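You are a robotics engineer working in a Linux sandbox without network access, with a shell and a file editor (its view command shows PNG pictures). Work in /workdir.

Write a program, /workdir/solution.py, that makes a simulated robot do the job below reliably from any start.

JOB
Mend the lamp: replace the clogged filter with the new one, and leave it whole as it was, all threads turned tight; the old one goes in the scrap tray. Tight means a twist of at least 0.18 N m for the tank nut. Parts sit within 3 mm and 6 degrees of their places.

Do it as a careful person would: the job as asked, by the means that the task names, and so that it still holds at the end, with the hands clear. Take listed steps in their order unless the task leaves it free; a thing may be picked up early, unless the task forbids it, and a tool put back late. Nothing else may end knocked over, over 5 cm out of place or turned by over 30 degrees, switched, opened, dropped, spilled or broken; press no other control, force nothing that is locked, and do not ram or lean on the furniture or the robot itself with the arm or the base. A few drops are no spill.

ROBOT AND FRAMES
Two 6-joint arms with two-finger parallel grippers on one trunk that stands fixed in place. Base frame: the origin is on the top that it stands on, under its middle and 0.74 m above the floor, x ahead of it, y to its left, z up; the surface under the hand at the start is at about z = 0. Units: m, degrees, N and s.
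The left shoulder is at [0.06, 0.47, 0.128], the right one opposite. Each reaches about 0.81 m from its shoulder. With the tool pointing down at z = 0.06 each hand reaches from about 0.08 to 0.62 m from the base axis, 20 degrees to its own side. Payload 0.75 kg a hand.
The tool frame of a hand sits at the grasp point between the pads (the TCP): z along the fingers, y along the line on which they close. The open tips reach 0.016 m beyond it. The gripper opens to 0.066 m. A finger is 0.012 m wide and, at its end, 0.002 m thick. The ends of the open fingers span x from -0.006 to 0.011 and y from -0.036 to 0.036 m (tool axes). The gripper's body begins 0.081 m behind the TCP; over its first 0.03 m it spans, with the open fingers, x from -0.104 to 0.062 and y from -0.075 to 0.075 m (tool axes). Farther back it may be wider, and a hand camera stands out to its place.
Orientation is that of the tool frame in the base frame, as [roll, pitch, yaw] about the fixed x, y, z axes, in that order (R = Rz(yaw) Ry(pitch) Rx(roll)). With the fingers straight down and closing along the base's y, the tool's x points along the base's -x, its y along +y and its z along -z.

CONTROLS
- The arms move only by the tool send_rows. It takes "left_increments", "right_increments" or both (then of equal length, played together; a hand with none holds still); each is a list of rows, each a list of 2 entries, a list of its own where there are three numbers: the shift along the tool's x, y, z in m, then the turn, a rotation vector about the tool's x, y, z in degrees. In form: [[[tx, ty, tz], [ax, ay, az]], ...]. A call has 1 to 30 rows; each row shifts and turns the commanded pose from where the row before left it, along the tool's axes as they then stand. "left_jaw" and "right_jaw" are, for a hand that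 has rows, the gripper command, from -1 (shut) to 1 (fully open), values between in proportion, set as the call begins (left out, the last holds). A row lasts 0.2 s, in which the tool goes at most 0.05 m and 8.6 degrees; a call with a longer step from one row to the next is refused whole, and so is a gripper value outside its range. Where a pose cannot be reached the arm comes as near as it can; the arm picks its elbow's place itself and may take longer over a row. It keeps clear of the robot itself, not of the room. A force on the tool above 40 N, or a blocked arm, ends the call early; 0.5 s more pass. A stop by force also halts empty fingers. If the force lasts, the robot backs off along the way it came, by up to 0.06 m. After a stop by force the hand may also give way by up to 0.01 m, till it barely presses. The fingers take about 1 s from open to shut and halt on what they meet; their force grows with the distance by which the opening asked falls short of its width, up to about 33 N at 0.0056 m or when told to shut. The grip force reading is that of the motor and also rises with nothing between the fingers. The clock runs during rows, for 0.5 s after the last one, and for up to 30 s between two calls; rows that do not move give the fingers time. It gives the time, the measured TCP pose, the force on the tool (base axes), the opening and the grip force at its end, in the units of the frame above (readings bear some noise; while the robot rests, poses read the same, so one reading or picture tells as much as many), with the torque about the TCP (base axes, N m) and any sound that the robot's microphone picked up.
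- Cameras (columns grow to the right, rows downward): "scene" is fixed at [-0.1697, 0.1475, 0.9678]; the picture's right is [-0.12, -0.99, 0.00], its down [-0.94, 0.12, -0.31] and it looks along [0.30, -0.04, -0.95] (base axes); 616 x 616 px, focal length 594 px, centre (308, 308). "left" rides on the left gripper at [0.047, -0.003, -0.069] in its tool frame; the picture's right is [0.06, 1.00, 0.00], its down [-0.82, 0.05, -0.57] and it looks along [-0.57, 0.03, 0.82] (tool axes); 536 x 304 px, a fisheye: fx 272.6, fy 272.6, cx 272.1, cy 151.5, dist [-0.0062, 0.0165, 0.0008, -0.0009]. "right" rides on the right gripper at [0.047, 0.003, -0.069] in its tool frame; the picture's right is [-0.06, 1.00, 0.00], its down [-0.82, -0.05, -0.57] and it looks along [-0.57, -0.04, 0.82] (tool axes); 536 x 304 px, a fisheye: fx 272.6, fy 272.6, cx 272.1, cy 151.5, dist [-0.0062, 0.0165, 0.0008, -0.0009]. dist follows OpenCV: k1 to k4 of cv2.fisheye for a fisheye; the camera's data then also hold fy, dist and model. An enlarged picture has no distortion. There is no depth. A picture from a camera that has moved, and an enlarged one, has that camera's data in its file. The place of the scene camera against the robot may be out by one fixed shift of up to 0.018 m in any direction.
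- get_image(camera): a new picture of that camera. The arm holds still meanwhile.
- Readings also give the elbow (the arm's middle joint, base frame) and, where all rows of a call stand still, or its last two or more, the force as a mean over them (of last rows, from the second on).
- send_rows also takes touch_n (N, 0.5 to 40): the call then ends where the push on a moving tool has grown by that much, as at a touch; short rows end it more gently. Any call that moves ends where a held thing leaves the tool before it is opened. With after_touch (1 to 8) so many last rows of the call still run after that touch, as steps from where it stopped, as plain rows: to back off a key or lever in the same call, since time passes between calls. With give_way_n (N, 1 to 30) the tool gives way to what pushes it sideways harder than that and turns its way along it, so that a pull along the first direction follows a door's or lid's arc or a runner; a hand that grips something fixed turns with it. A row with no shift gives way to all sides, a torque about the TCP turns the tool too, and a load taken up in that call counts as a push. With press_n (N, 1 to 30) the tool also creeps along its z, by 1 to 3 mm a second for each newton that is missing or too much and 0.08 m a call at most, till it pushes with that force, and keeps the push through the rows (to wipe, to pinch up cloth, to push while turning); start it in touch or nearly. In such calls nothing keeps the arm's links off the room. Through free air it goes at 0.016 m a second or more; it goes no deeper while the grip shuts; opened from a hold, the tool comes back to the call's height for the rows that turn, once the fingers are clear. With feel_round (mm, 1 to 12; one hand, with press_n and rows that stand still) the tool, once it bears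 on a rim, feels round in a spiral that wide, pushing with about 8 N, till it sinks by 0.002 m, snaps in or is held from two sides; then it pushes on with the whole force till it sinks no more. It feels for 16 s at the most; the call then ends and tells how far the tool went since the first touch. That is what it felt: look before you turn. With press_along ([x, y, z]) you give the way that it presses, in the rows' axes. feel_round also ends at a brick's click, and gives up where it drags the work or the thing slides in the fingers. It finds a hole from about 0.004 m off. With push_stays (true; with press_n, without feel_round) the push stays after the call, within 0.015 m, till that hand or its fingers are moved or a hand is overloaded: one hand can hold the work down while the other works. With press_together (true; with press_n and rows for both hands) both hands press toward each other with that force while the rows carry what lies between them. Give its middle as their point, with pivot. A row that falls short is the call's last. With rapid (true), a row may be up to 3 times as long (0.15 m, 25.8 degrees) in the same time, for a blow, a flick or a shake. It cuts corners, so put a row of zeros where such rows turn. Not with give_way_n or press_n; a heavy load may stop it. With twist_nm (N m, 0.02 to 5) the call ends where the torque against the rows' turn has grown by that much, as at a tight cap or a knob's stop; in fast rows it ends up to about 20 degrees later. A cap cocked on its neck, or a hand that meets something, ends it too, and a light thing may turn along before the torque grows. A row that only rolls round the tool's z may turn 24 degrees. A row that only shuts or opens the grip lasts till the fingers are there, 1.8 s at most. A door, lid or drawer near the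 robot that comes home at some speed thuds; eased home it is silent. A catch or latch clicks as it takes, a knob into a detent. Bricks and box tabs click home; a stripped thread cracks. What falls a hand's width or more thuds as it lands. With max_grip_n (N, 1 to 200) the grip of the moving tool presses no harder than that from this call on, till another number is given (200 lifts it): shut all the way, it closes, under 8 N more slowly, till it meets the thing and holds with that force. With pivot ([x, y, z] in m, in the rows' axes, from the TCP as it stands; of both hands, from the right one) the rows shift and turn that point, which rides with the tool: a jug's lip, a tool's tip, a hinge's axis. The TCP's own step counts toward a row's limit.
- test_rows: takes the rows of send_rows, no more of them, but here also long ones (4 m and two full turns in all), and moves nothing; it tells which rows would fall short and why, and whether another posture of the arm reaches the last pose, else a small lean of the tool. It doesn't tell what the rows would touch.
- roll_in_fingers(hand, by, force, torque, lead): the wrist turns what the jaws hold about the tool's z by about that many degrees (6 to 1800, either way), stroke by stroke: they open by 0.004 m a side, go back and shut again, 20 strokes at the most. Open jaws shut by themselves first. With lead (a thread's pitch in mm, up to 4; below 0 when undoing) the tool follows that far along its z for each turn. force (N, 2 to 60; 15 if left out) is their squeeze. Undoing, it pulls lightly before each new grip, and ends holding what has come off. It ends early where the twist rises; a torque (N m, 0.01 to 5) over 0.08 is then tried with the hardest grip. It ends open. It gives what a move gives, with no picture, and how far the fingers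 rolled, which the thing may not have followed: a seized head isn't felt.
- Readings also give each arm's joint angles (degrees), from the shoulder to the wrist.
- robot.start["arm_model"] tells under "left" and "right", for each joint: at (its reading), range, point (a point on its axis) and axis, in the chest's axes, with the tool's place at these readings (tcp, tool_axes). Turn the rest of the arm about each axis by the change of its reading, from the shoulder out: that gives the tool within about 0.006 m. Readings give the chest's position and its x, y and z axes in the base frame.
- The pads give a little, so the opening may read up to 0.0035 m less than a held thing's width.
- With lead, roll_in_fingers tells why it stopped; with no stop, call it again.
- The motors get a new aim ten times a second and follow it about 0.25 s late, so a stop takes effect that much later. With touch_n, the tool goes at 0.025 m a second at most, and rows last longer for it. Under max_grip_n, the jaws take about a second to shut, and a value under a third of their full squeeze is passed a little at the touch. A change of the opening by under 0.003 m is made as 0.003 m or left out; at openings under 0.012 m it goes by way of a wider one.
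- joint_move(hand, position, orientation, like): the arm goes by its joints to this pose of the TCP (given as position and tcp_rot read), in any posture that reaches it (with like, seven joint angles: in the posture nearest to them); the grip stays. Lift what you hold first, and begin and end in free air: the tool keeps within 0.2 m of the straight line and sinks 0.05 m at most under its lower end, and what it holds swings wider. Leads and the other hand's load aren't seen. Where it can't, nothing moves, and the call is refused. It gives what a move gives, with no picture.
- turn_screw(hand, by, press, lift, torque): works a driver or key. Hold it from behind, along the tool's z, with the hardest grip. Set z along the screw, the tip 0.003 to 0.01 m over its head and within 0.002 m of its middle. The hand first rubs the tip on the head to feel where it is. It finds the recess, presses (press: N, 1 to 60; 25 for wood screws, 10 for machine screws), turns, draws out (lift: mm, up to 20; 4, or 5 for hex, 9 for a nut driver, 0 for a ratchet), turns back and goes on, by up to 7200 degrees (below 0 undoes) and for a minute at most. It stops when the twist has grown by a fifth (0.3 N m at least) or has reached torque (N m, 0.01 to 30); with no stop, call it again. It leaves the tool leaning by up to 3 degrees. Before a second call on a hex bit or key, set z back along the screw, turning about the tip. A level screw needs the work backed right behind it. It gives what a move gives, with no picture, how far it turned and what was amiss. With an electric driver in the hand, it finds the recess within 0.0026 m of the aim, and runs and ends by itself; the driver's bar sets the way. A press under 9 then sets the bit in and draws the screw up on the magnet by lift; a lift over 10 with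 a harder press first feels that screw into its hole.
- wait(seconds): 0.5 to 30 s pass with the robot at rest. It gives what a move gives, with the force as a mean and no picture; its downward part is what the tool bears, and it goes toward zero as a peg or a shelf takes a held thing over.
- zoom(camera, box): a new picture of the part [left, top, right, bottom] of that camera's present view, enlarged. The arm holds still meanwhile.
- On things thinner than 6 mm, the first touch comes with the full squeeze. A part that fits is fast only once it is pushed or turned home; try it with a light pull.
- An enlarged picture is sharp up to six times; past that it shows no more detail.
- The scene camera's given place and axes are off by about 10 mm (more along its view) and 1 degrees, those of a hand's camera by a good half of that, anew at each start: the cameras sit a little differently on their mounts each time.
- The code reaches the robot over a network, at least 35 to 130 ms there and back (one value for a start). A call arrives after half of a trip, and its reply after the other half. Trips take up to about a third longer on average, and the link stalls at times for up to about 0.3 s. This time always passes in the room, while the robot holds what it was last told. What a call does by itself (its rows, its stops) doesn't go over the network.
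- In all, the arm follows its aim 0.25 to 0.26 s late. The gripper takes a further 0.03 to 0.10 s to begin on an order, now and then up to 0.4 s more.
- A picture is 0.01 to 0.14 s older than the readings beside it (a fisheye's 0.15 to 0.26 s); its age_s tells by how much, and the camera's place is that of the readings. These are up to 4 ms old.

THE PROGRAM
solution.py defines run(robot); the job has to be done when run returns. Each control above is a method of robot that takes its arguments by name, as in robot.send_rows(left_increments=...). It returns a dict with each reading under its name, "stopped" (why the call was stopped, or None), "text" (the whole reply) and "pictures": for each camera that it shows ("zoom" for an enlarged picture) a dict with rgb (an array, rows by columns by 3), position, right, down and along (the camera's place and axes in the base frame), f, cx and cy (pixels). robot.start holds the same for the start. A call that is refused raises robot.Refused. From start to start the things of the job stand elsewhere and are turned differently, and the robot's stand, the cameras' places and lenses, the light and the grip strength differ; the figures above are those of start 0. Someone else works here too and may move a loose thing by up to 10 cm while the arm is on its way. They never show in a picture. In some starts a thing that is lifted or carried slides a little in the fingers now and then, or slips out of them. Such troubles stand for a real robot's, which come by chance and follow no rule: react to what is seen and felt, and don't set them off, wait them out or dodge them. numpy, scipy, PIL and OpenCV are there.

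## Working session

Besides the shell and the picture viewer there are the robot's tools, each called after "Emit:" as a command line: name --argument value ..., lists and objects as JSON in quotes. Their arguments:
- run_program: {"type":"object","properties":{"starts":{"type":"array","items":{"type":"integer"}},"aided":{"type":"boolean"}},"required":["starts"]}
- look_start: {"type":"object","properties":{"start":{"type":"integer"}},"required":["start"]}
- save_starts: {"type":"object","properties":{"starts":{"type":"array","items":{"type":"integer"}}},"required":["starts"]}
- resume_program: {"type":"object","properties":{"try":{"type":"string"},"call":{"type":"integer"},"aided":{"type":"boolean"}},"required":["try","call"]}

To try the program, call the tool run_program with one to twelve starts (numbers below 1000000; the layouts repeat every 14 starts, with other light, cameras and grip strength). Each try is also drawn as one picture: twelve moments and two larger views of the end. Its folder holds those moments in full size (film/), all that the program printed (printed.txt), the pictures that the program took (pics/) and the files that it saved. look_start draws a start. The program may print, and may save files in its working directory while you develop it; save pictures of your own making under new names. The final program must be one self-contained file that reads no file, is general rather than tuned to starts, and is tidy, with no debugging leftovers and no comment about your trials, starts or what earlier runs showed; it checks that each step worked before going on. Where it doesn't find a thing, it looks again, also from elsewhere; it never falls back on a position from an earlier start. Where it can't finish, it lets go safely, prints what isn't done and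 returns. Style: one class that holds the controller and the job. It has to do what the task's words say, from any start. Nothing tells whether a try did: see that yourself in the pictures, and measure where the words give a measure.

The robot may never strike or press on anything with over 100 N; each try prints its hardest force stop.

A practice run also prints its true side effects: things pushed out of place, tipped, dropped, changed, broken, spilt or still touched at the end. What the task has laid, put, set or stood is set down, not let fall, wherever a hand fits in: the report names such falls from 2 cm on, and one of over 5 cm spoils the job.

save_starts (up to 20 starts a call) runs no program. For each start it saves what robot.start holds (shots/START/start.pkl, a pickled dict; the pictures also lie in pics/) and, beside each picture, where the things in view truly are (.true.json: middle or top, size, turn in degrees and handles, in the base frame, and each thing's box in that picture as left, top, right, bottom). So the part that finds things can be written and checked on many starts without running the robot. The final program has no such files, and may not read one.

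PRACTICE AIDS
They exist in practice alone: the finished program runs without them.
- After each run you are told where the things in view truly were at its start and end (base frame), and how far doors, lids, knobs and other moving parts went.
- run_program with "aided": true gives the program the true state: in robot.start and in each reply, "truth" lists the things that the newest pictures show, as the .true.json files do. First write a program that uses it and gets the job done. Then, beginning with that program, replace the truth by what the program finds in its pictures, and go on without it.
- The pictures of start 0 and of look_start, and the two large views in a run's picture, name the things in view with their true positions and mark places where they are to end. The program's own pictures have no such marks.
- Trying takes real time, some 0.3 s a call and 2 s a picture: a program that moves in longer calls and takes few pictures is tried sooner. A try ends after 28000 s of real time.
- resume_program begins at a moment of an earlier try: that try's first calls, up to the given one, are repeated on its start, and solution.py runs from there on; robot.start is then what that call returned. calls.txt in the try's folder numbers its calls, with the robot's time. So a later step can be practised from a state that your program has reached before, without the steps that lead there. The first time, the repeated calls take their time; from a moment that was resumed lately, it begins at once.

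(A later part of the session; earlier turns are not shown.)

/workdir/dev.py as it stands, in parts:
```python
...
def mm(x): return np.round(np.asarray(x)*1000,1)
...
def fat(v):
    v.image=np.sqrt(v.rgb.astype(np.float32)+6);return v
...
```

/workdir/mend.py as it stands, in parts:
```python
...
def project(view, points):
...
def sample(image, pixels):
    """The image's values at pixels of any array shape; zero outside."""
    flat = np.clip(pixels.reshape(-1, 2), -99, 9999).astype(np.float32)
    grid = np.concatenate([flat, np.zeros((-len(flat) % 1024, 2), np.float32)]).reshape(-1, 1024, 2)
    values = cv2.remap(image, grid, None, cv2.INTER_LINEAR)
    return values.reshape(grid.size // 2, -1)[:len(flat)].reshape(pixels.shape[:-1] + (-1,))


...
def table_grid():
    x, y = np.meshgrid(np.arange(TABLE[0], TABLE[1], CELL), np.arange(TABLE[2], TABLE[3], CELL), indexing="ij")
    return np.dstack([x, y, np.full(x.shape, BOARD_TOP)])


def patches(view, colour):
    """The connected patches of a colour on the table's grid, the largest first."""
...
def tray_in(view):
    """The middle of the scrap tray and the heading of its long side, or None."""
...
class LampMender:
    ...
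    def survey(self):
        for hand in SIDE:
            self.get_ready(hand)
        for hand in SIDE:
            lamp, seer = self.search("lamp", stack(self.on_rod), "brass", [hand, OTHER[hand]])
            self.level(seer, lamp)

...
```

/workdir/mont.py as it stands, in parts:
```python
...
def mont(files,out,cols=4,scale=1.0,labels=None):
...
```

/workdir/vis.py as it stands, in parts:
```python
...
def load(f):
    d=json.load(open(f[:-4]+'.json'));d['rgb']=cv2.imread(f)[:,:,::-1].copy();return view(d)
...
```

```bash
cd /workdir && cat src/c_vis.py
```

```text
# ------------------------------------------------------------------------------------ vision

def make_view(picture):
    """A picture with its camera; the square root of the levels evens out the grain."""
    rgb = np.asarray(picture["rgb"])
    axes = np.array([picture["right"], picture["down"], picture["along"]], float)
    return SimpleNamespace(
        rgb=rgb, image=np.sqrt(rgb.astype(np.float32) + 6), eye=np.array(picture["position"], float),
        axes=Rotation.from_matrix(axes).as_matrix(), focal=picture["f"],
        centre=np.array([picture["cx"], picture["cy"]]) - 0.5,
        dist=picture["dist"] if picture.get("model") == "fisheye" else None,
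        free=np.ones(rgb.shape[:2], np.uint8), responses={})


def project(view, points):
    local = (points - view.eye) @ view.axes.T
    if view.dist is None:
        return view.centre + view.focal * local[..., :2] / np.maximum(local[..., 2:], 1e-4)
    radius = np.hypot(local[..., 0], local[..., 1]) + 1e-12
    theta = np.arctan2(radius, local[..., 2])
    bent = theta * np.polyval(np.r_[view.dist[::-1], 1], np.minimum(theta, 1.5) ** 2)
    return view.centre + view.focal * (bent / radius)[..., None] * local[..., :2]


def sample(image, pixels):
    """The image's values at pixels of any array shape; zero outside."""
    flat = np.clip(pixels.reshape(-1, 2), -99, 9999).astype(np.float32)
    grid = np.concatenate([flat, np.zeros((-len(flat) % 1024, 2), np.float32)]).reshape(-1, 1024, 2)
    values = cv2.remap(image, grid, None, cv2.INTER_LINEAR)
    return values.reshape(grid.size // 2, -1)[:len(flat)].reshape(pixels.shape[:-1] + (-1,))


def in_sight(view, points):
    return sample(view.free, project(view, points))[..., 0] > 0


def normals(view, points, tangents):
    """Pixels of points on curves, and the curves' normals in the picture."""
    pixels = project(view, points)
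    ahead = unit(project(view, points + 1e-4 * tangents) - pixels)
    return pixels, np.c_[-ahead[:, 1], ahead[:, 0]]


def hides(body, eye, points):
    """Which of the points the body hides from the eye."""
    frame = swing(UP, body.axis)
    steps = np.r_[0.0006, 0.001, np.arange(0.0015, 0.012, 0.001), np.arange(0.012, 0.16, 0.003)]
    ray = (points[:, None] + unit(eye - points)[:, None] * steps[:, None] - body.base) @ frame
    heights = body.shape[:, 1] + np.arange(len(body.shape)) * 1e-8
    wall = np.interp(ray[..., 2], heights, body.shape[:, 0], 0, 0)
    return (np.hypot(ray[..., 0], ray[..., 1]) < wall - 2e-5).any(1)


def outline(body, eye, spacing, others=()):
    """Points and tangents of the body's rims and silhouette as seen from the eye."""
    frame = swing(UP, body.axis)
    local = (eye - body.base) @ frame
    points, tangents = [], []
    for radius, height, shows in body.shape:
        if shows:
            count = int(np.clip(2 * np.pi * radius / spacing, 12, 160))
            phi = (np.arange(count) + 0.5) * 2 * np.pi / count
            points.append(np.c_[radius * np.cos(phi), radius * np.sin(phi), np.full(count, height)])
            tangents.append(np.c_[-np.sin(phi), np.cos(phi), np.zeros(count)])
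    distance, bearing = np.hypot(local[0], local[1]) + 1e-9, np.arctan2(local[1], local[0])
    for (r0, z0, _), (r1, z1, _) in zip(body.shape, body.shape[1:]):
        cosine = (r0 + (r1 - r0) / max(z1 - z0, 1e-9) * (local[2] - z0)) / distance
        if z1 - z0 < 0.002 or abs(cosine) >= 1:
            continue
        seen = (z1 - z0) * np.sqrt(1 - cosine ** 2) * distance / np.linalg.norm(local - z0 * UP)
        count = int(max(2, 1.5 * seen / spacing))
        for phi in (bearing + np.arccos(cosine), bearing - np.arccos(cosine)):
            out = np.array([np.cos(phi), np.sin(phi), 0])
            low, high = r0 * out + z0 * UP, r1 * out + z1 * UP
            points.append(low + ((np.arange(count) + 0.5) / count)[:, None] * (high - low))
            tangents.append(np.tile(unit(high - low), (count, 1)))
    points, tangents = np.vstack(points) @ frame.T + body.base, np.vstack(tangents) @ frame.T
    for cover in (body, *others):
        keep = ~hides(cover, eye, points)
        points, tangents = points[keep], tangents[keep]
    return points, tangents


def peak(values, index):
    """The offset from index of a parabola's top through each row's neighbouring values."""
    rows = np.arange(len(values))
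    left, top, right = (values[rows, index + k] for k in (-1, 0, 1))
    return np.clip(0.5 * (left - right) / np.minimum(left - 2 * top + right, -1e-9), -0.5, 0.5)


def find_edges(view, pixels, across, reach):
    """The distance from each pixel to the best edge within reach, and how clear that edge is."""
    steps = np.arange(-reach - 4, reach + 5)
    sideways = np.c_[across[:, 1], -across[:, 0]][:, None, None] * np.arange(-2, 3)[:, None]
    scan = np.clip(pixels[:, None, None] + across[:, None, None] * steps[:, None, None] + sideways,
                   0, np.array(view.free.shape[::-1]) - 1)
    level = sample(view.image, scan).mean(2)
    slope = np.linalg.norm(2 * (level[:, 3:-1] - level[:, 1:-3]) + level[:, 4:] - level[:, :-4], axis=2) / 8
    inner, steps = slope[:, 1:-1], steps[3:-3]
    crest = (inner >= slope[:, :-2]) & (inner >= slope[:, 2:])
    best = np.argmax(crest * np.sqrt(inner) * np.exp(-0.5 * (steps / (0.6 * reach)) ** 2), 1)
    strength = inner[np.arange(len(best)), best] / max(np.percentile(slope, 30), 1e-3)
    return steps[best] + peak(slope, best + 1), np.clip((strength - 2.5) / 3, 0, 1)


def fit(view, guess, spread, others=(), reaches=(14, 9, 6, 4, 3, 2, 2)):
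    """Move the solid onto the picture's edges.  spread: how far the guess may be off sideways,
    in height (m) and in tilt (degrees).  The score is the share of the outline that was met."""
    prior = 1 / np.array([spread[0], spread[0], spread[1], *np.radians([spread[2]] * 2)]) ** 2
    body = solid(guess.shape, guess.base, guess.axis)
    for reach in reaches:
        spacing = 6 * np.linalg.norm(view.eye - along(body, body.shape[:, 1].mean())) / view.focal
        points, tangents = outline(body, view.eye, spacing, others)
        keep = in_sight(view, points) if len(points) else []
        if np.sum(keep) < 25:
            return solid(guess.shape, guess.base, guess.axis, 0.0, np.diag(1 / prior))
        points, tilts = points[keep], swing(UP, body.axis)[:, :2]
        pixels, across = normals(view, points, tangents[keep])
        offset, clarity = find_edges(view, pixels, across, reach)
        shifts = np.stack([((project(view, points + 1e-5 * e) - pixels) * across).sum(1) / 1e-5
                           for e in np.eye(3)], 1)
        jacobian = np.c_[shifts, np.cross(points - body.base, shifts) @ tilts]
        pull = prior * np.r_[guess.base - body.base, np.cross(body.axis, guess.axis) @ tilts]
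        step = np.zeros(5)
        for scale in (reach, reach / 2, reach / 3, reach / 3):
            weight = clarity / (1 + ((offset - jacobian @ step) / scale) ** 2) ** 2 / 4
            information = jacobian.T @ (jacobian * weight[:, None]) + np.diag(prior)
            step = np.linalg.solve(information, jacobian.T @ (weight * offset) + pull)
        score = np.mean(clarity * np.exp(-0.5 * (offset - jacobian @ step) ** 2))
        body = solid(guess.shape, body.base + step[:3], rot(tilts @ step[3:]) @ body.axis,
                     float(score), np.linalg.inv(information))
    return body


def edge_directions(view, blur):
    """Each pixel's edge direction as a doubled angle, of length near one on a clear edge."""
    if blur not in view.responses:
        smooth = cv2.GaussianBlur(view.image, (0, 0), blur)
        gx, gy = cv2.Sobel(smooth, -1, 1, 0) / 8, cv2.Sobel(smooth, -1, 0, 1) / 8
        xx, yy, xy = (gx * gx).sum(2), (gy * gy).sum(2), (gx * gy).sum(2)
        weight = view.free / (xx + yy + (0.35 / blur) ** 2)
        view.responses[blur] = np.dstack([(xx - yy) * weight, 2 * xy * weight]).astype(np.float32)
    return view.responses[blur]


def match(view, points, tangents, shifts, blur):
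    """How well curves agree with the picture's edges under each of the shifts."""
    if not len(points):
        return np.zeros(len(shifts))
    pick = np.linspace(0, len(points) - 1, min(120, len(points))).astype(int)
    _, n = normals(view, points[pick], tangents[pick])
    doubled = np.c_[n[:, 0] ** 2 - n[:, 1] ** 2, 2 * n[:, 0] * n[:, 1]]
    seen = sample(edge_directions(view, blur), project(view, points[pick] + shifts[:, None]))
    return (seen * doubled).sum(2).mean(1)


def locate(view, guess, spread, others=()):
    """Search around the guess, then fit from the best few places."""
    middle = along(guess, guess.shape[:, 1].mean())
    pixel = np.linalg.norm(middle - view.eye) / view.focal
    span = 2 * spread[0]
    step = max(span / 16, 2 * pixel)
    grid = np.arange(-np.ceil(span / step), np.ceil(span / step) + 1) * step
    depths = np.arange(-2, 3) * spread[1] * 0.8 if spread[1] > 0.003 else [0]
    shifts = np.array([(x, y, z) for z in depths for x in grid for y in grid])
    shifts = shifts @ swing(UP, unit(view.eye - middle)).T
    agreement = match(view, *outline(guess, view.eye, 0.002, others), shifts,
                      round(max(1.0, 0.5 * step / pixel), 1))
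    fits = []
    for _ in range(3):
        shift = shifts[np.argmax(agreement)]
        fits.append(fit(view, solid(guess.shape, guess.base + shift, guess.axis), spread, others))
        agreement[np.linalg.norm(shifts - shift, axis=1) < 2.5 * step] = -1
    return max(fits, key=lambda body: body.score)


def finger_corners(opening, side):
    return (FINGER + [0, opening / 2, 0]) * [1, side, 1]


def finger_edges(opening):
    """Points and tangents on the silhouettes of both fingers, in the tool frame."""
    points, tangents = [], []
    for side in (1, -1):
        corners = finger_corners(opening, side)
        for start, end, count in zip(corners, corners[1:], (14, 2, 6, 14)):
            points.append(np.linspace(start, end, count + 2)[1:-1])
            tangents.append(np.tile(unit(end - start) * side, (count, 1)))
    return np.vstack(points), np.vstack(tangents)


def mask_fingers(view, opening, position, axes):
    """Mark what the camera's own fingers cover, and the picture's border, as not free."""
    for side in (1, -1):
        c = finger_corners(opening, side)
        ring = [c[1] + 2.6 * (c[0] - c[1]), c[1], c[2], c[3], c[3] + 2.4 * (c[4] - c[3]),
                np.array([-0.02, side * (opening / 2 + 0.09), -0.068])]
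        edge = np.vstack([np.linspace(a, b, 12) for a, b in zip(ring, ring[1:] + ring[:1])])
        pixels = np.clip(project(view, position + edge @ axes.T), -20000, 20000)
        cv2.fillPoly(view.free, [np.round(pixels).astype(np.int32)], 0)
    margin = 2 * int(2 + view.focal / 300) + 1
    view.free = cv2.erode(view.free, np.ones((margin, margin), np.uint8), borderValue=0)


def fit_mount(views, openings):
    """Correct the views' common camera pose, given in the tool frame, so that the fingers'
    silhouettes meet their model.  Returns the share of the silhouettes that was met."""
    models = [finger_edges(opening) for opening in openings]
    shades = [np.minimum(view.image.mean(2), 8) for view in views]
    grid = np.arange(-0.022, 0.0221, 0.001)
    shifts = np.array([(x, y, z) for x in grid for y in grid for z in grid[1::3]])
    agreement = 0
    for view, shade, (points, tangents) in zip(views, shades, models):
        smooth = cv2.GaussianBlur(shade, (0, 0), 3)
        slope = np.dstack([cv2.Sobel(smooth, -1, 1, 0), cv2.Sobel(smooth, -1, 0, 1)])
        seen = sample(slope, project(view, points[::2] - shifts[:, None]))
        agreement = agreement + (seen * normals(view, points[::2], tangents[::2])[1]).sum((1, 2))
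    eye, axes = views[0].eye + shifts[np.argmax(agreement)], views[0].axes
    prior, turned = 1 / np.r_[[0.01] * 3, np.radians([0.5] * 3)] ** 2, np.zeros(3)
    for reach in (12, 8, 5, 3, 3):
        rows, offsets, clear = [], [], []
        for view, shade, (points, tangents) in zip(views, shades, models):
            view.eye, view.axes = eye, axes
            pixels, across = normals(view, points, tangents)
            steps = np.arange(-reach - 2, reach + 3)
            level = sample(shade, pixels[:, None] + across[:, None] * steps[:, None])[..., 0]
            rise = level[:, 2:] - level[:, :-2]
            best = np.argmax(rise[:, 1:-1], 1) + 1
            inside = level.min(1) > 0
            moves = np.stack([((project(view, points - 1e-5 * e) - pixels) * across).sum(1) / 1e-5
                              for e in np.eye(3)], 1)
            rows.append(np.c_[moves, np.cross(points - eye, moves)][inside])
            offsets.append((steps[best + 1] + peak(rise, best))[inside])
            clear.append((rise[:, 1:-1].max(1) > 0.8)[inside])
        jacobian, offset, clear = np.vstack(rows), np.concatenate(offsets), np.concatenate(clear)
        step = np.zeros(6)
        for scale in (reach, reach / 2, reach / 4):
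            weight = clear / (1 + ((offset - jacobian @ step) / scale) ** 2) ** 2
            step = np.linalg.solve(jacobian.T @ (jacobian * weight[:, None]) + np.diag(prior),
                                   jacobian.T @ (weight * offset) - prior * np.r_[0, 0, 0, turned])
        eye, axes, turned = eye + step[:3], axes @ rot(step[3:]).T, turned + step[3:]
    for view in views:
        view.eye, view.axes = eye, axes
    return np.mean(clear & (np.abs(offset - jacobian @ step) < 1.5))


def coloured(rgb, colour):
    """Which pixels may belong to a thing of this colour."""
    r, g, b = np.moveaxis(rgb.astype(np.float32) + 4, -1, 0)
    low, high = np.minimum(np.minimum(r, g), b), np.maximum(np.maximum(r, g), b)
    return {"brass": (r > 1.35 * b) & (g > 1.18 * b),
            "copper": (r > 1.25 * g) & (g > 1.12 * b),
            "white": (low > 140) & (high < 1.35 * low),
            "grey": (low > 35) & (high < 1.45 * low),
            "dark": (high < 110) & (high < 1.7 * low),
            "red": (r > 1.42 * g) & (r - g > 1.7 * (g - b))}[colour]


def skin(body, eye):
    """Points spread over the surface of the body that faces the eye."""
    lengths = np.linalg.norm(np.diff(body.shape[:, :2], axis=0), axis=1)
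    area = np.r_[0, np.cumsum(lengths * (body.shape[1:, 0] + body.shape[:-1, 0]))]
    share, phi = np.linspace(0.02, 0.98, 120) * area[-1], np.arange(120) * 2.4
    radius, height = (np.interp(share, area, body.shape[:, k]) for k in (0, 1))
    points = np.c_[radius * np.cos(phi), radius * np.sin(phi), height] @ swing(UP, body.axis).T + body.base
    return points[~hides(body, eye, points)]


def colour_share(view, body, colour):
    points = skin(body, view.eye)
    points = points[in_sight(view, points)]
    return coloured(sample(view.rgb, project(view, points)), colour).mean() if len(points) else 0.0


def sweep(view, shape, colour, count):
    """The places on the table where the picture looks most like this solid standing upright."""
    grid = np.arange(-10, 10) * 0.003
    shifts = np.array([(x, y, 0) for x in grid for y in grid])
    tint = (coloured(view.rgb, colour) * view.free).astype(np.float32)
    places, agreement = np.zeros((0, 3)), np.zeros(0)
    for x in np.arange(TABLE[0] + 0.03, TABLE[1], 0.06):
        for y in np.arange(TABLE[2] + 0.03, TABLE[3], 0.06):
            body = solid(shape, (x, y, BOARD_TOP / 2))
            near = np.linalg.norm(body.base - view.eye) < view.focal * 0.0021
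            if near and in_sight(view, along(body, shape[:, 1].mean()) + shifts[::7]).any():
                share = sample(tint, project(view, skin(body, view.eye)[::2] + shifts[:, None])).mean((1, 2))
                edges = match(view, *outline(body, view.eye, 0.004), shifts, 1.0)
                places, agreement = np.vstack([places, body.base + shifts]), np.r_[agreement, edges * share]
    found = []
    while len(places) and len(found) < count and agreement.max() > 0.1:
        best = np.argmax(agreement)
        found.append(solid(shape, places[best], score=agreement[best]))
        keep = np.linalg.norm(places - places[best], axis=1) > 1.2 * shape[:, 0].max()
        places, agreement = places[keep], agreement[keep]
    return found


def table_grid():
    x, y = np.meshgrid(np.arange(TABLE[0], TABLE[1], CELL), np.arange(TABLE[2], TABLE[3], CELL), indexing="ij")
    return np.dstack([x, y, np.full(x.shape, BOARD_TOP)])


def patches(view, colour):
    """The connected patches of a colour on the table's grid, the largest first."""
    pixels = project(view, table_grid())
    tint = coloured(cv2.GaussianBlur(view.rgb, (0, 0), 1), colour) * view.free
    cells = cv2.morphologyEx(sample(tint, pixels)[..., 0], cv2.MORPH_OPEN, np.ones((3, 3), np.uint8))
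    count, labels, stats, _ = cv2.connectedComponentsWithStats(cells, connectivity=4)
    return [labels == k for k in sorted(range(1, count), key=lambda k: -stats[k, 4]) if stats[k, 4] > 300]


def tray_in(view):
    """The middle of the scrap tray and the heading of its long side, or None."""
    for patch in patches(view, "red"):
        points = table_grid()[patch][:, :2].astype(np.float32)
        corners = cv2.boxPoints(cv2.minAreaRect(points))
        short, long = sorted(np.diff(corners[:3], axis=0), key=np.linalg.norm)
        sides = np.array([np.linalg.norm(long), np.linalg.norm(short)])
        if np.all(np.abs(sides / TRAY_SIZE - 1.02) < 0.13) and len(points) * CELL ** 2 > 0.55 * sides.prod():
            return SimpleNamespace(middle=np.r_[corners.mean(0), TRAY_FLOOR], long=np.r_[unit(long), 0])
    return None
```

```bash
cd /workdir && cat src/d_ctl.py src/e_job.py dev.py
```

```text
# ----------------------------------------------------------------------------------- the job

class LampMender:
    """The controller of both arms and the job that they do."""

    def __init__(self, robot):
        self.robot = robot
        self.state = dict(robot.start)
        chest = np.array(self.state["chest position"])
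        self.chain = {hand: arm_chain(self.state["arm_model"][hand], chest) for hand in SIDE}
        self.lean = {hand: np.zeros(3) for hand in SIDE}
        self.command = {hand: self.joints(hand) for hand in SIDE}
        self.settled = True
        self.lens, self.mount = {}, {}
        for hand in SIDE:
            view = self.lens[hand] = make_view(self.state["pictures"][hand])
            position, axes = self.pose(hand)
            self.mount[hand] = (view.eye - position) @ axes, view.axes @ axes
        self.on_rod = ["old filter", "cup", "tank", "nut"]
        self.lamp = None
        self.loose = {}
        self.held = {hand: None for hand in SIDE}
        self.floor = {hand: 0.0 for hand in SIDE}

    # ---- readings and motion

    def call(self, control, **arguments):
        reply = getattr(self.robot, control)(**arguments)
        self.state.update(reply)
        return reply

    def read_pose(self, hand):
        angles = self.state[f"{hand}_tcp_rot"]
        return (np.array(self.state[f"{hand}_position"]),
                Rotation.from_euler("xyz", angles, degrees=True).as_matrix())

    def arm_plane(self, hand, position):
        """The turn about the vertical from straight ahead to where the arm points."""
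        out = position - self.chain[hand].points[0]
        return rot(UP * np.arctan2(out[1], out[0]))

    def levelling(self, hand, position):
        """The turn from the tool's axes as they are read to its true ones."""
        return rot(self.arm_plane(hand, position) @ self.lean[hand])

    def pose(self, hand):
        position, axes = self.read_pose(hand)
        return position, self.levelling(hand, position) @ axes

    def opening(self, hand):
        return self.state[f"{hand}_grip_width"]

    def joints(self, hand):
        """The joint angles that agree with the tool pose as it is read."""
        read = np.radians(np.array(self.state[f"{hand}_joint angles"])[JOINTS])
        exact = inverse(self.chain[hand], *self.read_pose(hand), read)
        return read if exact is None else exact

    def send(self, hand, rows, **options):
        """Play rows; returns why they were stopped, or None."""
        self.settled = False
        for first in range(0, len(rows), 30):
            reply = self.call("send_rows", **{f"{hand}_increments": rows[first:first + 30]}, **options)
            if reply["stopped"]:
                return reply["stopped"]
        return None

    def play(self, hand, commands, **options):
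        """Lead the commanded pose through these joint angles."""
        poses = [forward(self.chain[hand], q)[:2] for q in [self.command[hand], *commands]]
        self.command[hand] = commands[-1].copy()
        return self.send(hand, [row for a, b in zip(poses, poses[1:]) for row in rows_between(a, b)], **options)

    def path(self, hand, position, axes, stride=0.025):
        """Joint angles along the straight way to a pose, or None where it is out of reach."""
        chain, (start, start_axes) = self.chain[hand], self.read_pose(hand)
        turn = rotvec(start_axes.T @ self.levelling(hand, position).T @ axes)
        count = int(max(np.linalg.norm(position - start) / stride, np.degrees(np.linalg.norm(turn)) / 7)) + 1
        path = [self.joints(hand)]
        for share in np.arange(1, count + 1) / count:
            q = inverse(chain, start + (position - start) * share, start_axes @ rot(turn * share), path[-1])
            if q is None or (q < chain.limits[:, 0]).any() or (q > chain.limits[:, 1]).any():
                return None
            path.append(q)
        return path

    def follow(self, hand, path, **options):
        """Move along joint angles, with each command set ahead by the joint's friction."""
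        chain, aim, commands = self.chain[hand], self.command[hand].copy(), []
        reached, direction = path[0], np.zeros(6)
        for q in path[1:]:
            moves = np.abs(q - reached) > np.radians([0.04, 0.12, 0.06, 0.03, 0.03, 0.15])
            lag = joint_lag(chain, q, q - reached)
            if len(path) > 2 and moves[1] and abs(reached[1] - lag[1] - aim[1]) > np.radians(0.7):
                commands.append(np.r_[aim[0], reached[1] - lag[1], aim[2:]])
            direction = np.where(moves, np.sign(q - reached), direction)
            aim, reached = np.where(moves, q - lag, aim), np.where(moves, q, reached)
            commands.append(aim)
        stopped = self.play(hand, commands, **options)
        now = self.joints(hand)
        held = np.clip(aim, now - joint_lag(chain, now, -np.ones(6)), now - joint_lag(chain, now, np.ones(6)))
        slid = (np.abs(now - path[0]) > np.radians(0.3)) & (direction != 0)
        estimate = np.where(slid, now - joint_lag(chain, now, direction), held)
        self.command[hand] = aim + (1.0 if stopped else 0.75) * (estimate - aim)
        return stopped

    def glide(self, hand, position, axes=None, stride=0.025, **options):
        path = self.path(hand, np.array(position, float), self.pose(hand)[1] if axes is None else axes, stride)
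        if path is None:
            raise RuntimeError(f"the {hand} hand cannot reach {np.round(position, 2)}")
        return self.follow(hand, path, **options)

    def move(self, hand, position, axes=None, stride=0.025):
        """A straight move that nothing is expected to stop."""
        stopped = self.glide(hand, position, axes, stride)
        if stopped:
            raise RuntimeError(f"the {hand} arm was stopped: {stopped}")

    def miss(self, hand, position, axes):
        """How far the tool is from a pose: sideways and in height (m), and in turn (degrees)."""
        at, turn = self.pose(hand)
        return (np.linalg.norm((position - at)[:2]), abs(position[2] - at[2]),
                np.degrees(np.linalg.norm(rotvec(turn.T @ axes))))

    def nudge(self, hand, position, axes):
        """One correction towards a pose, by the finest joints that can make it well enough."""
        (at, turn), q = self.pose(hand), self.joints(hand)
        slack = np.r_[0.0002, 0.0002, 0.001, np.radians([0.7, 0.7, 0.7])]
        error = np.r_[position - at, rotvec(axes @ turn.T)] / slack
        jacobian = forward(self.chain[hand], q)[2] / slack[:, None]
        if np.linalg.norm(position - at) < 0.008:
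            for joints in ([3, 4, 5], [2, 3, 4, 5], [0, 2, 3, 4, 5]):
                step = np.zeros(6)
                step[joints] = np.linalg.lstsq(jacobian[:, joints], error, rcond=None)[0]
                if np.abs(error - jacobian @ step).max() < 1 and np.abs(step).max() < 0.1:
                    self.follow(hand, [q, q + step])
                    return
        self.move(hand, position, axes, 0.012)

    def travel(self, hand, position, axes):
        """Go to a pose by way of a height at which hand and load clear the lamp."""
        position, (at, turn) = np.array(position, float), self.pose(hand)
        load = self.held[hand]
        height = CLEAR + TIP + (PARTS[load.name].tips if load else 0)
        if np.linalg.norm((position - at)[:2]) > 0.03:
            if at[2] < height - 0.004:
                self.move(hand, np.r_[at[:2], height], turn)
            if position[2] < height - 0.004:
                self.move(hand, np.r_[position[:2], height], axes, 0.035)
        self.move(hand, position, axes, 0.035)

    def roll(self, hand, degrees, step=20, **options):
        """Turn the tool about its own axis."""
        count = int(abs(degrees) / step) + 1
        chain, before = self.chain[hand], self.joints(hand)[5]
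        stopped = self.send(hand, [[[0, 0, 0], [0, 0, degrees / count]]] * count, **options)
        now = self.joints(hand)
        self.command[hand][5] = now[5] - joint_lag(chain, now, np.full(6, now[5] - before))[5]
        return stopped

    def set_jaw(self, hand, opening, force=200):
        jaw = float(np.clip(2 * opening / FULL_OPENING - 1, -1, 1))
        self.send(hand, [[[0, 0, 0], [0, 0, 0]]], **{f"{hand}_jaw": jaw}, max_grip_n=force)

    # ---- looking

    def snap(self, camera, box=None):
        """A picture, or the enlarged box, taken once the arms are at rest."""
        if not self.settled:
            self.call("wait", seconds=0.5)
            self.settled = True
        if box is None:
            view = make_view(self.call("get_image", camera=camera)["pictures"][camera])
        else:
            view = make_view(self.call("zoom", camera=camera, box=box)["pictures"]["zoom"])
        if camera in SIDE:
            self.put_on_hand(view, camera)
            mask_fingers(view, self.opening(camera), *self.pose(camera))
        return view

    def put_on_hand(self, view, hand):
        (position, axes), (eye, turn) = self.pose(hand), self.mount[hand]
        view.eye, view.axes = position + axes @ eye, turn @ axes.T

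    def look_at(self, hand, bodies, margin):
        """An enlarged picture of these solids and of the margin (m) around them."""
        lens = self.lens[hand]
        self.put_on_hand(lens, hand)
        size = np.array(lens.free.shape[::-1])
        points = np.vstack([outline(body, lens.eye, 0.006)[0] for body in bodies])
        pixels = np.clip(project(lens, points), 0, size)
        spare = lens.focal * margin / np.linalg.norm(points - lens.eye, axis=1).mean()
        half = int(np.clip(np.ptp(pixels, axis=0).max() / 2 + spare, 40, size[1] / 2))
        u, v = np.clip((pixels.min(0) + pixels.max(0)) / 2, half, size - half).astype(int).tolist()
        return self.snap(hand, [u - half, v - half, u + half, v + half])

    def calibrate(self, hand):
        """Find where the hand's camera really sits from the look of its own fingers."""
        views, openings = [], []
        width, height = self.lens[hand].free.shape[::-1]
        for opening in (0.02, 0.045, FULL_OPENING):
            self.set_jaw(hand, opening)
            views.append(self.snap(hand, [width // 2 - 130, 10, width // 2 + 130, 270]))
            views[-1].eye, views[-1].axes = self.mount[hand]
            openings.append(self.opening(hand))
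        met = fit_mount(views, openings)
        if met > 0.7:
            self.mount[hand] = views[0].eye, views[0].axes
        return met

    # ---- finding things

    def go_lookout(self, hand, name):
        position, yaw, pitch = LOOKOUTS[name]
        self.travel(hand, np.array(position) * [1, SIDE[hand], 1], pointing_down(yaw * SIDE[hand], pitch))

    def withdraw(self, hand):
        """Take the hand out of the other one's way."""
        position, axes = self.pose(hand)
        if position[1] * SIDE[hand] < 0.2 or position[2] < 0.2:
            self.go_lookout(hand, "below")

    def recognise(self, hand, guess, colour, spread):
        """The solid as the hand's camera sees it near the guess, or None."""
        view = self.look_at(hand, [guess], 2 * spread[0] + 0.004)
        body = locate(view, guess, spread)
        if body.score < 0.55 and guess.shape[-1, 1] < 0.03:
            middle, half = along(guess, guess.shape[-1, 1] / 2), guess.shape[-1, 1] / 2
            for heading in np.radians(np.arange(0, 360, 60)):
                axis = rot(np.radians(28) * np.array([np.cos(heading), np.sin(heading), 0])) @ UP
                leaning = locate(view, solid(guess.shape, middle - half * axis, axis), (*spread[:2], 15))
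                body = max(body, leaning, key=lambda b: b.score)
        self.note("recognise", hand, view, [body], colour_share(view, body, colour))
        return body if body.score > 0.36 and colour_share(view, body, colour) > 0.4 else None

    def scan(self, hand, shape, colour):
        """Look for a solid in all that the hand's camera shows."""
        for guess in sweep(self.snap(hand), shape, colour, 3):
            body = self.recognise(hand, guess, colour, (0.006, 0.015, 6))
            if body and abs(along(body, shape[-1, 1] / 2)[2] - shape[-1, 1] / 2) < 0.05:
                return body
        return None

    def search(self, what, shape, colour, hands, first="middle"):
        """Look for a solid from one lookout after the other; returns it and the hand that saw it."""
        for lookout in sorted(LOOKOUTS, key=lambda name: name != first):
            for hand in hands:
                if not self.held[hand]:
                    self.go_lookout(hand, lookout)
                    body = self.scan(hand, shape, colour)
                    if body:
                        return body, hand
        raise RuntimeError(f"the {what} is not to be seen")

    def get_ready(self, hand):
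        """Rise clear of the table's things, and calibrate the hand's camera."""
        position, axes = self.pose(hand)
        for height in (0.31, 0.295, 0.28):
            if position[2] < height and self.path(hand, np.r_[position[:2], height], axes):
                self.move(hand, np.r_[position[:2], height])
                break
        self.move(hand, (0.16, 0.24 * SIDE[hand], 0.29), pointing_down(180))
        for lookout in ("below", "ahead", "middle", "board"):
            self.go_lookout(hand, lookout)
            if self.calibrate(hand) > 0.7:
                return
        raise RuntimeError(f"the {hand} camera does not show its fingers clearly")

    def level(self, hand, lamp):
        """Learn the tool's true attitude and the table's height from the standing lamp."""
        position = self.pose(hand)[0]
        turn = swing(lamp.axis, UP)
        self.lean[hand] = self.lean[hand] + self.arm_plane(hand, position).T @ rotvec(turn)
        self.lamp = solid(lamp.shape, position + turn @ (lamp.base - position))
        self.floor[hand] = self.lamp.base[2]

    def find_lamp(self, hand):
        """Bring the hand over the lamp, wherever that stands now, and measure it."""
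        self.withdraw(OTHER[hand])
        shape = stack(self.on_rod)
        for _ in range(3):
            guess = solid(shape, np.r_[self.lamp.base[:2], self.floor[hand]])
            self.travel(hand, guess.base + (-0.012, 0, CLEAR + 0.035), pointing_down(180))
            lamp = self.recognise(hand, guess, "brass", (0.012, 0.006, 3))
            if lamp:
                self.lamp = lamp
                return lamp
            self.lamp = self.scan(hand, shape, "brass") or self.search("lamp", shape, "brass", [hand, OTHER[hand]])[0]
        raise RuntimeError("the lamp is not to be seen from above")

    def note(self, *a):
        pass

    def survey(self):
        for hand in SIDE:
            self.get_ready(hand)
        for hand in SIDE:
            lamp, seer = self.search("lamp", stack(self.on_rod), "brass", [hand, OTHER[hand]])
            self.level(seer, lamp)

    # ---- taking hold

    def seated(self, name):
        """Where a part sits on the lamp."""
        return solid(PARTS[name].shape, along(self.lamp, PARTS[name].seat), self.lamp.axis)

    def track(self, hand, name, body):
        """Measure again, from close by, a part that was just seen."""
        if name not in self.on_rod:
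            view = self.look_at(hand, [body], 0.008)
            body = locate(view, body, (0.003, 0.003, 2))
            self.note("track", hand, view, [body])
            return body
        nut = name == "nut"
        lamp = solid(stack(self.on_rod[:-1] if nut else self.on_rod), self.lamp.base, self.lamp.axis)
        view = self.look_at(hand, [lamp, body], 0.006)
        rise = (body.base - self.lamp.base) @ self.lamp.axis
        lamp = locate(view, lamp, (0.003, 0.003, 1.5), [body] * nut)
        body = fit(view, solid(body.shape, along(lamp, rise), lamp.axis), (0.001, 0.001, 0.3), reaches=(8, 5, 3, 2, 2))
        self.note("track", hand, view, [lamp, body])
        if lamp.score > 0.3:
            self.lamp = lamp
        return body

    def grip_pose(self, name, body, yaw, above=0.0):
        """The tool pose that takes a part; the nut has to lie on the axis that the wrist rolls about."""
        axes = swing(UP, body.axis) @ pointing_down(yaw)
        return along(body, PARTS[name].tips + TIP + above) - axes[:, 0] * (0 if name == "nut" else 0.002), axes

    def home_in(self, hand, name, body, yaw, above, tolerance):
        """Steer the open hand by its camera until it stands as asked; returns the part, or None."""
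        for _ in range(7):
            body = self.track(hand, name, body)
            if body.score < 0.3:
                return None
            goal = self.grip_pose(name, body, yaw, above)
            if np.all(np.array(self.miss(hand, *goal)) < (tolerance, max(tolerance, 0.0012), 2000 * tolerance)):
                break
            self.nudge(hand, *goal)
        return body

    def reach_for(self, hand, name, body, yaw):
        """Bring the open fingers round a part; returns the part, or None if it has gone."""
        piece = PARTS[name]
        self.set_jaw(hand, min(piece.width + 0.018, FULL_OPENING))
        above = piece.height - piece.tips + 0.010
        self.travel(hand, *self.grip_pose(name, body, yaw, above + 0.003))
        body = self.home_in(hand, name, body, yaw, above, 0.003)
        if body:
            self.move(hand, *self.grip_pose(name, body, yaw, 0.001), stride=0.012)
            body = self.home_in(hand, name, body, yaw, 0.0, 0.0007 if name in self.on_rod else 0.0012)
        return body


def run(robot):
    LampMender(robot).mend()
import sys,pickle,time,copy
sys.path.insert(0,'/workdir')
from mend import *
import mend
np.set_printoptions(precision=1,suppress=True,linewidth=190)
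def mm(x): return np.round(np.asarray(x)*1000,1)
def draw(v,bodies,others=True):
    im=(255*(v.rgb/255.)**.7).astype(np.uint8).copy()
    im[v.free==0]//=2;im[v.free==0,2]+=40
    for k,b in enumerate(bodies):
        P,_=outline(b,v.eye,7*np.linalg.norm(v.eye-b.base)/v.focal,[o for o in bodies if o is not b])
        if len(P):
          for u in project(v,P):
            if np.abs(u).max()<5000: cv2.circle(im,(int(round(u[0]*8)),int(round(u[1]*8))),6,[(0,255,0),(0,255,255),(255,0,255)][k%3],-1,cv2.LINE_AA,3)
        cv2.putText(im,'%.2f'%b.score,(5+60*k,im.shape[0]-8),0,.6,(0,255,0),2)
    return im
def slim(v):
    v=copy.copy(v);v.image=None;v.responses={};return v
def fat(v):
    v.image=np.sqrt(v.rgb.astype(np.float32)+6);return v
class Dev(LampMender):
    def __init__(s,robot):
        s.n=0;super().__init__(robot)
    def call(s,c,**k):
        s.n+=1;return super().call(c,**k)
    def thing(s,name):
        for t in s.state.get('truth',[]):
            if t['name']==name and 'centre' in t: return t
    verbose=True;k=0
    def note(s,tag,hand,view,bodies,*a):
        s.k+=1
        cv2.imwrite('n%03d_%s.jpg'%(s.k,tag),draw(view,bodies)[:,:,::-1])
        if s.verbose:
            p,R=s.pose(hand)
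            print(s.n,'n%d'%s.k,tag,hand[0],*['| %.2f %s t%s'%(b.score,mm(b.base),np.degrees(b.axis[:2])) for b in bodies],'| tcp',mm(p),*[round(float(x),2) if np.ndim(x)==0 else x for x in a])
    def tr(s,names=('carbide pot','water tank','tank nut')):
        s.call('get_image',camera='scene')
        return ' '.join('%s %s y%s t%s;'%(n[-4:],mm(t['centre']).astype(int),t['yaw'],t['tilt']) for n in names for t in [s.thing(n)] if t)
    def ft(s,h): return 'p %s F %s Tz %.2f w %.1f g %.0f'%(mm(s.pose(h)[0]),np.array(s.state[h+'_force']),s.state[h+'_torque'][2],s.opening(h)*1000,s.state[h+'_grasp_force'])
    def extra(s): return '; '.join(l for l in s.state['text'].split('\n') if not l.startswith(('left_','right_','chest','t:','truth')))[:300]
    def save(s,name):
        d={k:v for k,v in s.__dict__.items() if k not in('robot','state')}
        pickle.dump(d,open('/workdir/snap_%s.pkl'%name,'wb'));print('SAVED',name,'at call',s.n)
def restore(cls,robot,name):
    b=cls.__new__(cls);b.__dict__.update(pickle.load(open('/workdir/snap_%s.pkl'%name,'rb')))
    b.robot=robot;b.state=dict(robot.start);b.call('wait',seconds=.5);return b
```

```bash
cd /workdir && cat solution.py; cat t8.py; ls; ls runs | tail -20; cat mont.py
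```

```text
import sys
sys.path.insert(0,'/workdir')
from dev import *
def run(robot):
    b=restore(Dev,robot,'nut-2' if robot.start['right_position'][1]>-.04 else 'nut-7');h='right'
    b.set_jaw(h,0);print('grip',b.ft(h),b.tr(['carbide pot']))
    q=b.joints(h);J=forward(b.chain[h],q)[2];print('dz/dq',mm(J[2]))
    c0=b.command[h].copy();base=c0.copy();base[1:3]=(q-joint_lag(b.chain[h],q,-J[2]))[1:3];print('pre',np.degrees(base-c0))
    e=np.radians([0,.9,1.3,0,0,0])*-np.sign(J[2])
    for k in (.33,.66,1):
        b.play(h,[base+e*k]);b.call('wait',seconds=.5);print('push',k,b.ft(h),np.degrees(b.joints(h)-q))
    print(b.tr(['carbide pot']))
    def turn(a):
        b.send(h,[[[0,0,0],[0,0,a]]]);b.command[h][5]+=np.radians(a);x=b.extra();print(a,b.ft(h),np.degrees(b.joints(h)-b.command[h])[5].round(1),b.tr(['carbide pot','tank nut']),x)
    for i in range(4): turn(-5)
    turn(10)
    for i in range(6): turn(4)
    e=e*1.8;b.play(h,[b.command[h]+e*.8/1.8])
    for i in range(5): turn(4)
    c0[5]=b.joints(h)[5];b.play(h,[c0]);print('unpress',b.ft(h))
    b.set_jaw(h,.046);print('open',b.ft(h),b.tr())
    b.roll(h,10);print('roll',b.ft(h))
from dev import *
from scipy.optimize import minimize
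from mont import mont
D=[(fat(v),L,y) for v,L,y in pickle.load(open('t7.pkl','rb'))]
def dish(L,heading,x):
    out=swing(UP,L.axis)@[np.cos(np.radians(heading)),np.sin(np.radians(heading)),0]
    return solid(profile((x[2],0,0),(x[3],(x[1]-36)/2,0),(x[4],x[1]-36)),along(L,x[0]/1000)+out*.036,out)
def sc(v,L,hd,x,blur):
    P,T=outline(dish(L,hd,x),v.eye,.002,[L]);k=in_sight(v,P) if len(P) else []
    return match(v,P[k],T[k],np.zeros((1,3)),blur)[0]*np.sum(k)/80 if np.sum(k)>3 else 0
E=D[::3]
best=max((np.mean([sc(v,L,y,[h,47,8,18,r],2.5) for v,L,y in E]),h,r) for h in range(62,82,2) for r in(22,23,24,25));print(best)
x=[best[1],47,8,18,best[2]]
for blur in(2.,1.2):
    o=minimize(lambda x:-np.mean([max(sc(v,L,y+d,x,blur) for d in(-1.5,0,1.5)) for v,L,y in E]),x,method='Nelder-Mead',options=dict(maxfev=90,initial_simplex=np.vstack([x,x+np.eye(5)*1.5])));x=o.x;print(x,o.fun)
R=[]
for v,L,y in D:
    H=np.arange(0,360,2);s=np.array([sc(v,L,h,x,1.5) for h in H]);i=np.argmax(s);R.append((wrap(H[i]-y),s[i]*100,s[np.abs(wrap(H-H[i]))>14].max()*100))
print(np.array(R).astype(int).T)
mont([draw(v,[dish(L,y,x)]) for v,L,y in D[::6]],'m1.png',4,.6)
__pycache__
build.sh
clk.py
dev.py
lib.py
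m1.png
m2.png
m_cup.png
m_filt.png
m_nut.png
mend.py
mont.py
mot.py
pics
plot.py
runs
s_survey.py
shapes.py
shots
snap_nut-2.pkl
snap_nut-7.pkl
solution.py
src
start0
t1.py
t2.py
t3.pkl
t3.py
t4.py
t5.py
t6.py
t7.pkl
t7.py
t8.py
vis.py
016_start5
017_start0
018_start1
018_start2
018_start20
018_start21
018_start22
018_start23
018_start24
018_start25
018_start26
018_start27
018_start3
018_start4
019_start0
019_start5
020_start0
021_start0
022_start0
023_start5
import sys
from PIL import Image, ImageDraw
def mont(files,out,cols=4,scale=1.0,labels=None):
    ims=[Image.open(f).convert('RGB') if isinstance(f,str) else Image.fromarray(f) for f in files]
    ims=[i.resize((int(i.width*scale),int(i.height*scale)),Image.LANCZOS) for i in ims]
    w=max(i.width for i in ims);h=max(i.height for i in ims)
    rows=(len(ims)+cols-1)//cols
    M=Image.new('RGB',(w*cols,h*rows))
    d=ImageDraw.Draw(M)
    for k,i in enumerate(ims):
        M.paste(i,((k%cols)*w,(k//cols)*h))
        t=labels[k] if labels else (files[k][-40:] if isinstance(files[k],str) else str(k))
        d.text(((k%cols)*w+3,(k//cols)*h+3),t,fill=(0,255,255))
    M.save(out)
if __name__=='__main__':
    mont(sys.argv[4:],sys.argv[1],int(sys.argv[2]),float(sys.argv[3]))
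```

View /workdir/start0/pics/000_scene.png

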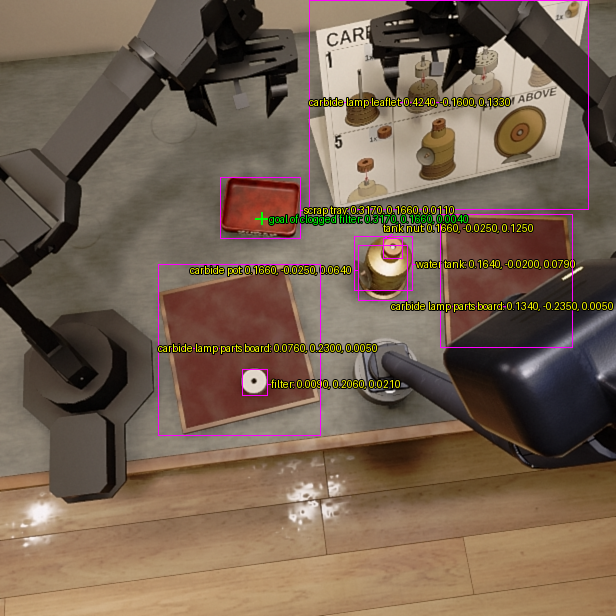

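```bash
cd /workdir && cat s_survey.py t6.py; ls runs/*/survey.pkl; python3 - <<'E'
import json,glob
for s in range(14):
    try: T=json.load(open(f'shots/{s}/pics/000_scene.true.json'))
    except Exception as e:
        f=glob.glob(f'shots/{s}/**/*scene*.true.json',recursive=True); T=json.load(open(f[0]))
    T=T['things'] if isinstance(T,dict) else T
    print(s,' | '.join('%s %s %s'%(t['name'][-7:],[int(round(x*1000)) for x in t.get('centre',t.get('top',[0,0]))[:2]],t.get('yaw')) for t in T if t['name'] not in('tank nut','water tank') and 'goal' not in t['name']))
E
```

```text
import sys
sys.path.insert(0,'/workdir')
from dev import *
def run(robot):
    b=Dev(robot);out={}
    for h,sg in SIDE.items():
        p,R=b.pose(h)
        if p[2]<.31: b.glide(h,[p[0],p[1],.31]) if b.path(h,np.array([p[0],p[1],.31]),R) else print('no rise',h)
        b.glide(h,[.16,sg*.24,.29],pointing_down(180))
        b.goto(h,[.12,sg*.22,.24],pointing_down(180))
        m0=b.mount[h][0]
        print(h,'met',round(b.calibrate(h),2),mm(b.mount[h][0]-m0))
    for h,sg in SIDE.items():
        for k,(p,yaw,pitch) in enumerate([([.12,.22,.24],180,0),([.05,.22,.24],180,-25),([.2,.22,.24],180,20),([.12,.25,.24],90*sg,10)]):
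            b.goto(h,np.array(p)*[1,sg,1],pointing_down(yaw,pitch),.01)
            out[h,k]=slim(b.snap(h))
        b.goto(h,[.12,sg*.3,.24],pointing_down(180),.01)
    out['scene',0]=slim(b.snap('scene'));out['truth']=b.state['truth']
    pickle.dump(out,open('survey.pkl','wb'))
    h='right';rng=np.random.default_rng(0);E=[]
    for i in range(8):
        p=np.array([.15,-.05,.19])+rng.normal(size=3)*[.006,.006,.008];n=b.n
        b.goto(h,p,pointing_down(180),.0004);E.append(np.r_[mm(b.pose(h)[0]-p),b.n-n])
    print(np.array(E[1:]).T)
from dev import *
import glob
from mont import mont
np.set_printoptions(precision=2)
ims=[]
LAMP=stack(['old filter','cup','tank','nut']);print(mm(stack(['old filter','cup'])[10:,:2]).T)
for f in sorted(glob.glob('runs/01[68]_*/survey.pkl')):
    o=pickle.load(open(f,'rb'));T={t['name']:np.array(t['centre']) for t in o['truth'] if 'centre' in t}
    line=f[9:-11]
    for name,shape,col,keys in(('tank nut',LAMP,'brass',[('left',3),('right',3),('left',0)]),('filter',FILTER,'white',[('left',1),('left',3)])):
        for k in keys:
            t=time.time();c=sweep(fat(o[k]),shape,col,4)+[solid(shape,UP)]*2;t=time.time()-t
            d=[np.linalg.norm(b.base[:2]-T[name][:2]) for b in c];i=int(np.argmin(d))
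            line+=' | #%d %.2f/%.2f %2.0f'%(i,c[i].score,c[1 if i==0 else 0].score,d[i]*1000) if d[i]<.055 else ' | miss /%.2f    '%(c[0].score)
    print(line,round(t,1))
    for k in(('left',0),('left',1),('right',1)):
        im,ok=from_above(o[k]);m=coloured(im,'mat');r=coloured(im,'red');im[m]=(0,160,0);im[r]=(0,0,255);im[r&m]=(0,255,255);ims.append((im*ok[...,None]).astype(np.uint8)[::-1,::-1])
mont(ims,'m1.png',9,.42)
runs/016_start0/survey.pkl
runs/016_start5/survey.pkl
runs/018_start1/survey.pkl
runs/018_start2/survey.pkl
runs/018_start20/survey.pkl
runs/018_start21/survey.pkl
runs/018_start22/survey.pkl
runs/018_start23/survey.pkl
runs/018_start24/survey.pkl
runs/018_start25/survey.pkl
runs/018_start26/survey.pkl
runs/018_start27/survey.pkl
runs/018_start3/survey.pkl
runs/018_start4/survey.pkl
0 ide pot [166, -25] -160.0 | filter [9, 206] -47.0 | ap tray [317, 166] -103.0 | leaflet [424, -160] -83.0 | ap tray [317, 166] -103.0 | s board [134, -235] -99.0 | s board [76, 230] -83.0
1 ide pot [172, -31] -85.0 | filter [145, 126] -49.0 | ap tray [321, 165] -101.0 | leaflet [394, -153] -79.0 | ap tray [321, 165] -101.0 | s board [99, 245] -93.0 | s board [99, -254] -101.0
2 ide pot [171, 20] -95.0 | filter [85, 220] -28.0 | ap tray [301, 190] -79.0 | ap tray [301, 190] -79.0 | leaflet [429, -184] -92.0 | s board [66, 231] -70.0 | s board [46, -203] -86.0
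3 ide pot [136, 6] -82.0 | filter [92, 194] -60.0 | ap tray [319, 258] -82.0 | ap tray [319, 258] -82.0 | s board [101, 226] -98.0
4 ide pot [169, 6] -22.0 | filter [53, 131] 35.0 | ap tray [320, 180] -104.0 | leaflet [369, -144] -93.0 | ap tray [320, 180] -104.0 | s board [85, 250] -90.0 | s board [92, -250] -91.0
5 ide pot [156, -57] -87.0 | filter [13, 145] 134.0 | ap tray [246, 193] -89.0 | leaflet [328, -187] -88.0 | ap tray [246, 193] -89.0 | s board [17, 200] -86.0 | s board [60, -242] -86.0
6 ide pot [199, -15] -84.0 | filter [79, 167] 167.0 | ap tray [286, 246] -96.0 | leaflet [404, -136] -97.0 | ap tray [286, 246] -96.0 | s board [64, 215] -100.0 | s board [100, -213] -102.0
7 ide pot [189, -47] -95.0 | filter [38, 173] -8.0 | ap tray [314, 174] -81.0 | leaflet [437, -142] -85.0 | ap tray [314, 174] -81.0 | s board [136, -229] -85.0 | s board [65, 231] -110.0
8 ide pot [199, 18] -25.0 | filter [28, 198] 174.0 | ap tray [293, 214] -88.0 | leaflet [433, -138] -83.0 | ap tray [293, 214] -88.0 | s board [131, -243] -100.0 | s board [69, 243] -100.0
9 ide pot [133, -13] -68.0 | filter [105, 133] 114.0 | ap tray [314, 204] -109.0 | leaflet [418, -173] -86.0 | ap tray [314, 204] -109.0 | s board [88, 200] -78.0 | s board [146, -230] -99.0
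10 ide pot [175, 55] -62.0 | filter [4, 246] 142.0 | ap tray [298, 208] -99.0 | ap tray [298, 208] -99.0 | leaflet [389, -145] -81.0 | s board [72, 247] -89.0
11 ide pot [115, -58] -102.0 | filter [148, 139] -145.0 | ap tray [349, 203] -119.0 | leaflet [488, -143] -83.0 | ap tray [349, 203] -119.0 | s board [196, -254] -98.0 | s board [107, 210] -89.0
12 ide pot [189, -22] -71.0 | filter [115, 136] 35.0 | ap tray [296, 231] -102.0 | leaflet [431, -157] -96.0 | ap tray [296, 231] -102.0 | s board [72, 208] -83.0 | s board [130, -249] -85.0
13 ide pot [103, 67] -92.0 | filter [36, 231] -128.0 | ap tray [301, 179] -90.0 | ap tray [301, 179] -90.0 | s board [93, 249] -88.0 | leaflet [408, -151] -85.0 | s board [119, -222] -113.0
```

```bash
cd /workdir && cat > t9.py <<'E'
from dev import *
import glob
from mont import mont
ims=[]
for f in sorted(glob.glob('runs/01[68]_*/survey.pkl')):
    o=pickle.load(open(f,'rb'));T={t['name']:np.array(t['centre']) for t in o['truth'] if 'centre' in t}
    line=f[9:-11]
    for k in(('left',1),('left',2),('right',1),('scene',0)):
        v=fat(o[k]);im=sample(v.rgb,project(v,table_grid())).copy();im=(255*(im/255.)**.7).astype(np.uint8)
        for p in patches(v,'red'):
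            cs,_=cv2.findContours(p.astype(np.uint8),cv2.RETR_LIST,cv2.CHAIN_APPROX_NONE);cv2.drawContours(im,cs,-1,(0,255,0),1)
        t=tray_in(v)
        if k[0]!='right' and k[1]!=1: line+=' | %s'%(mm(t.middle-T['scrap tray'])[:2] if t else None)
        ims.append(im[::-1,::-1])
    print(line)
mont(ims,'m1.png',8,.45)
E
python3 t9.py
```

```text
start0 | [3.4 7.9] | [17.9  4.8]
start5 | None | None
start1 | [15.8  6.2] | [18.6  7.7]
start2 | None | [ 19.4 -10.1]
start20 | None | [-3.7  3.6]
start21 | [4.3 4.3] | [ 11.7 -23.1]
start22 | [21.9  2.8] | [0.8 2.2]
start23 | [-1.6 16.6] | None
start24 | None | [7.5 3. ]
start25 | [14.2 16.4] | None
start26 | None | [-13.5   4.3]
start27 | [19.  -8.5] | [  3. -13.]
start3 | [-16.2  -2. ] | [-34.1  11.7]
start4 | [ 7.6 -1.2] | None
```

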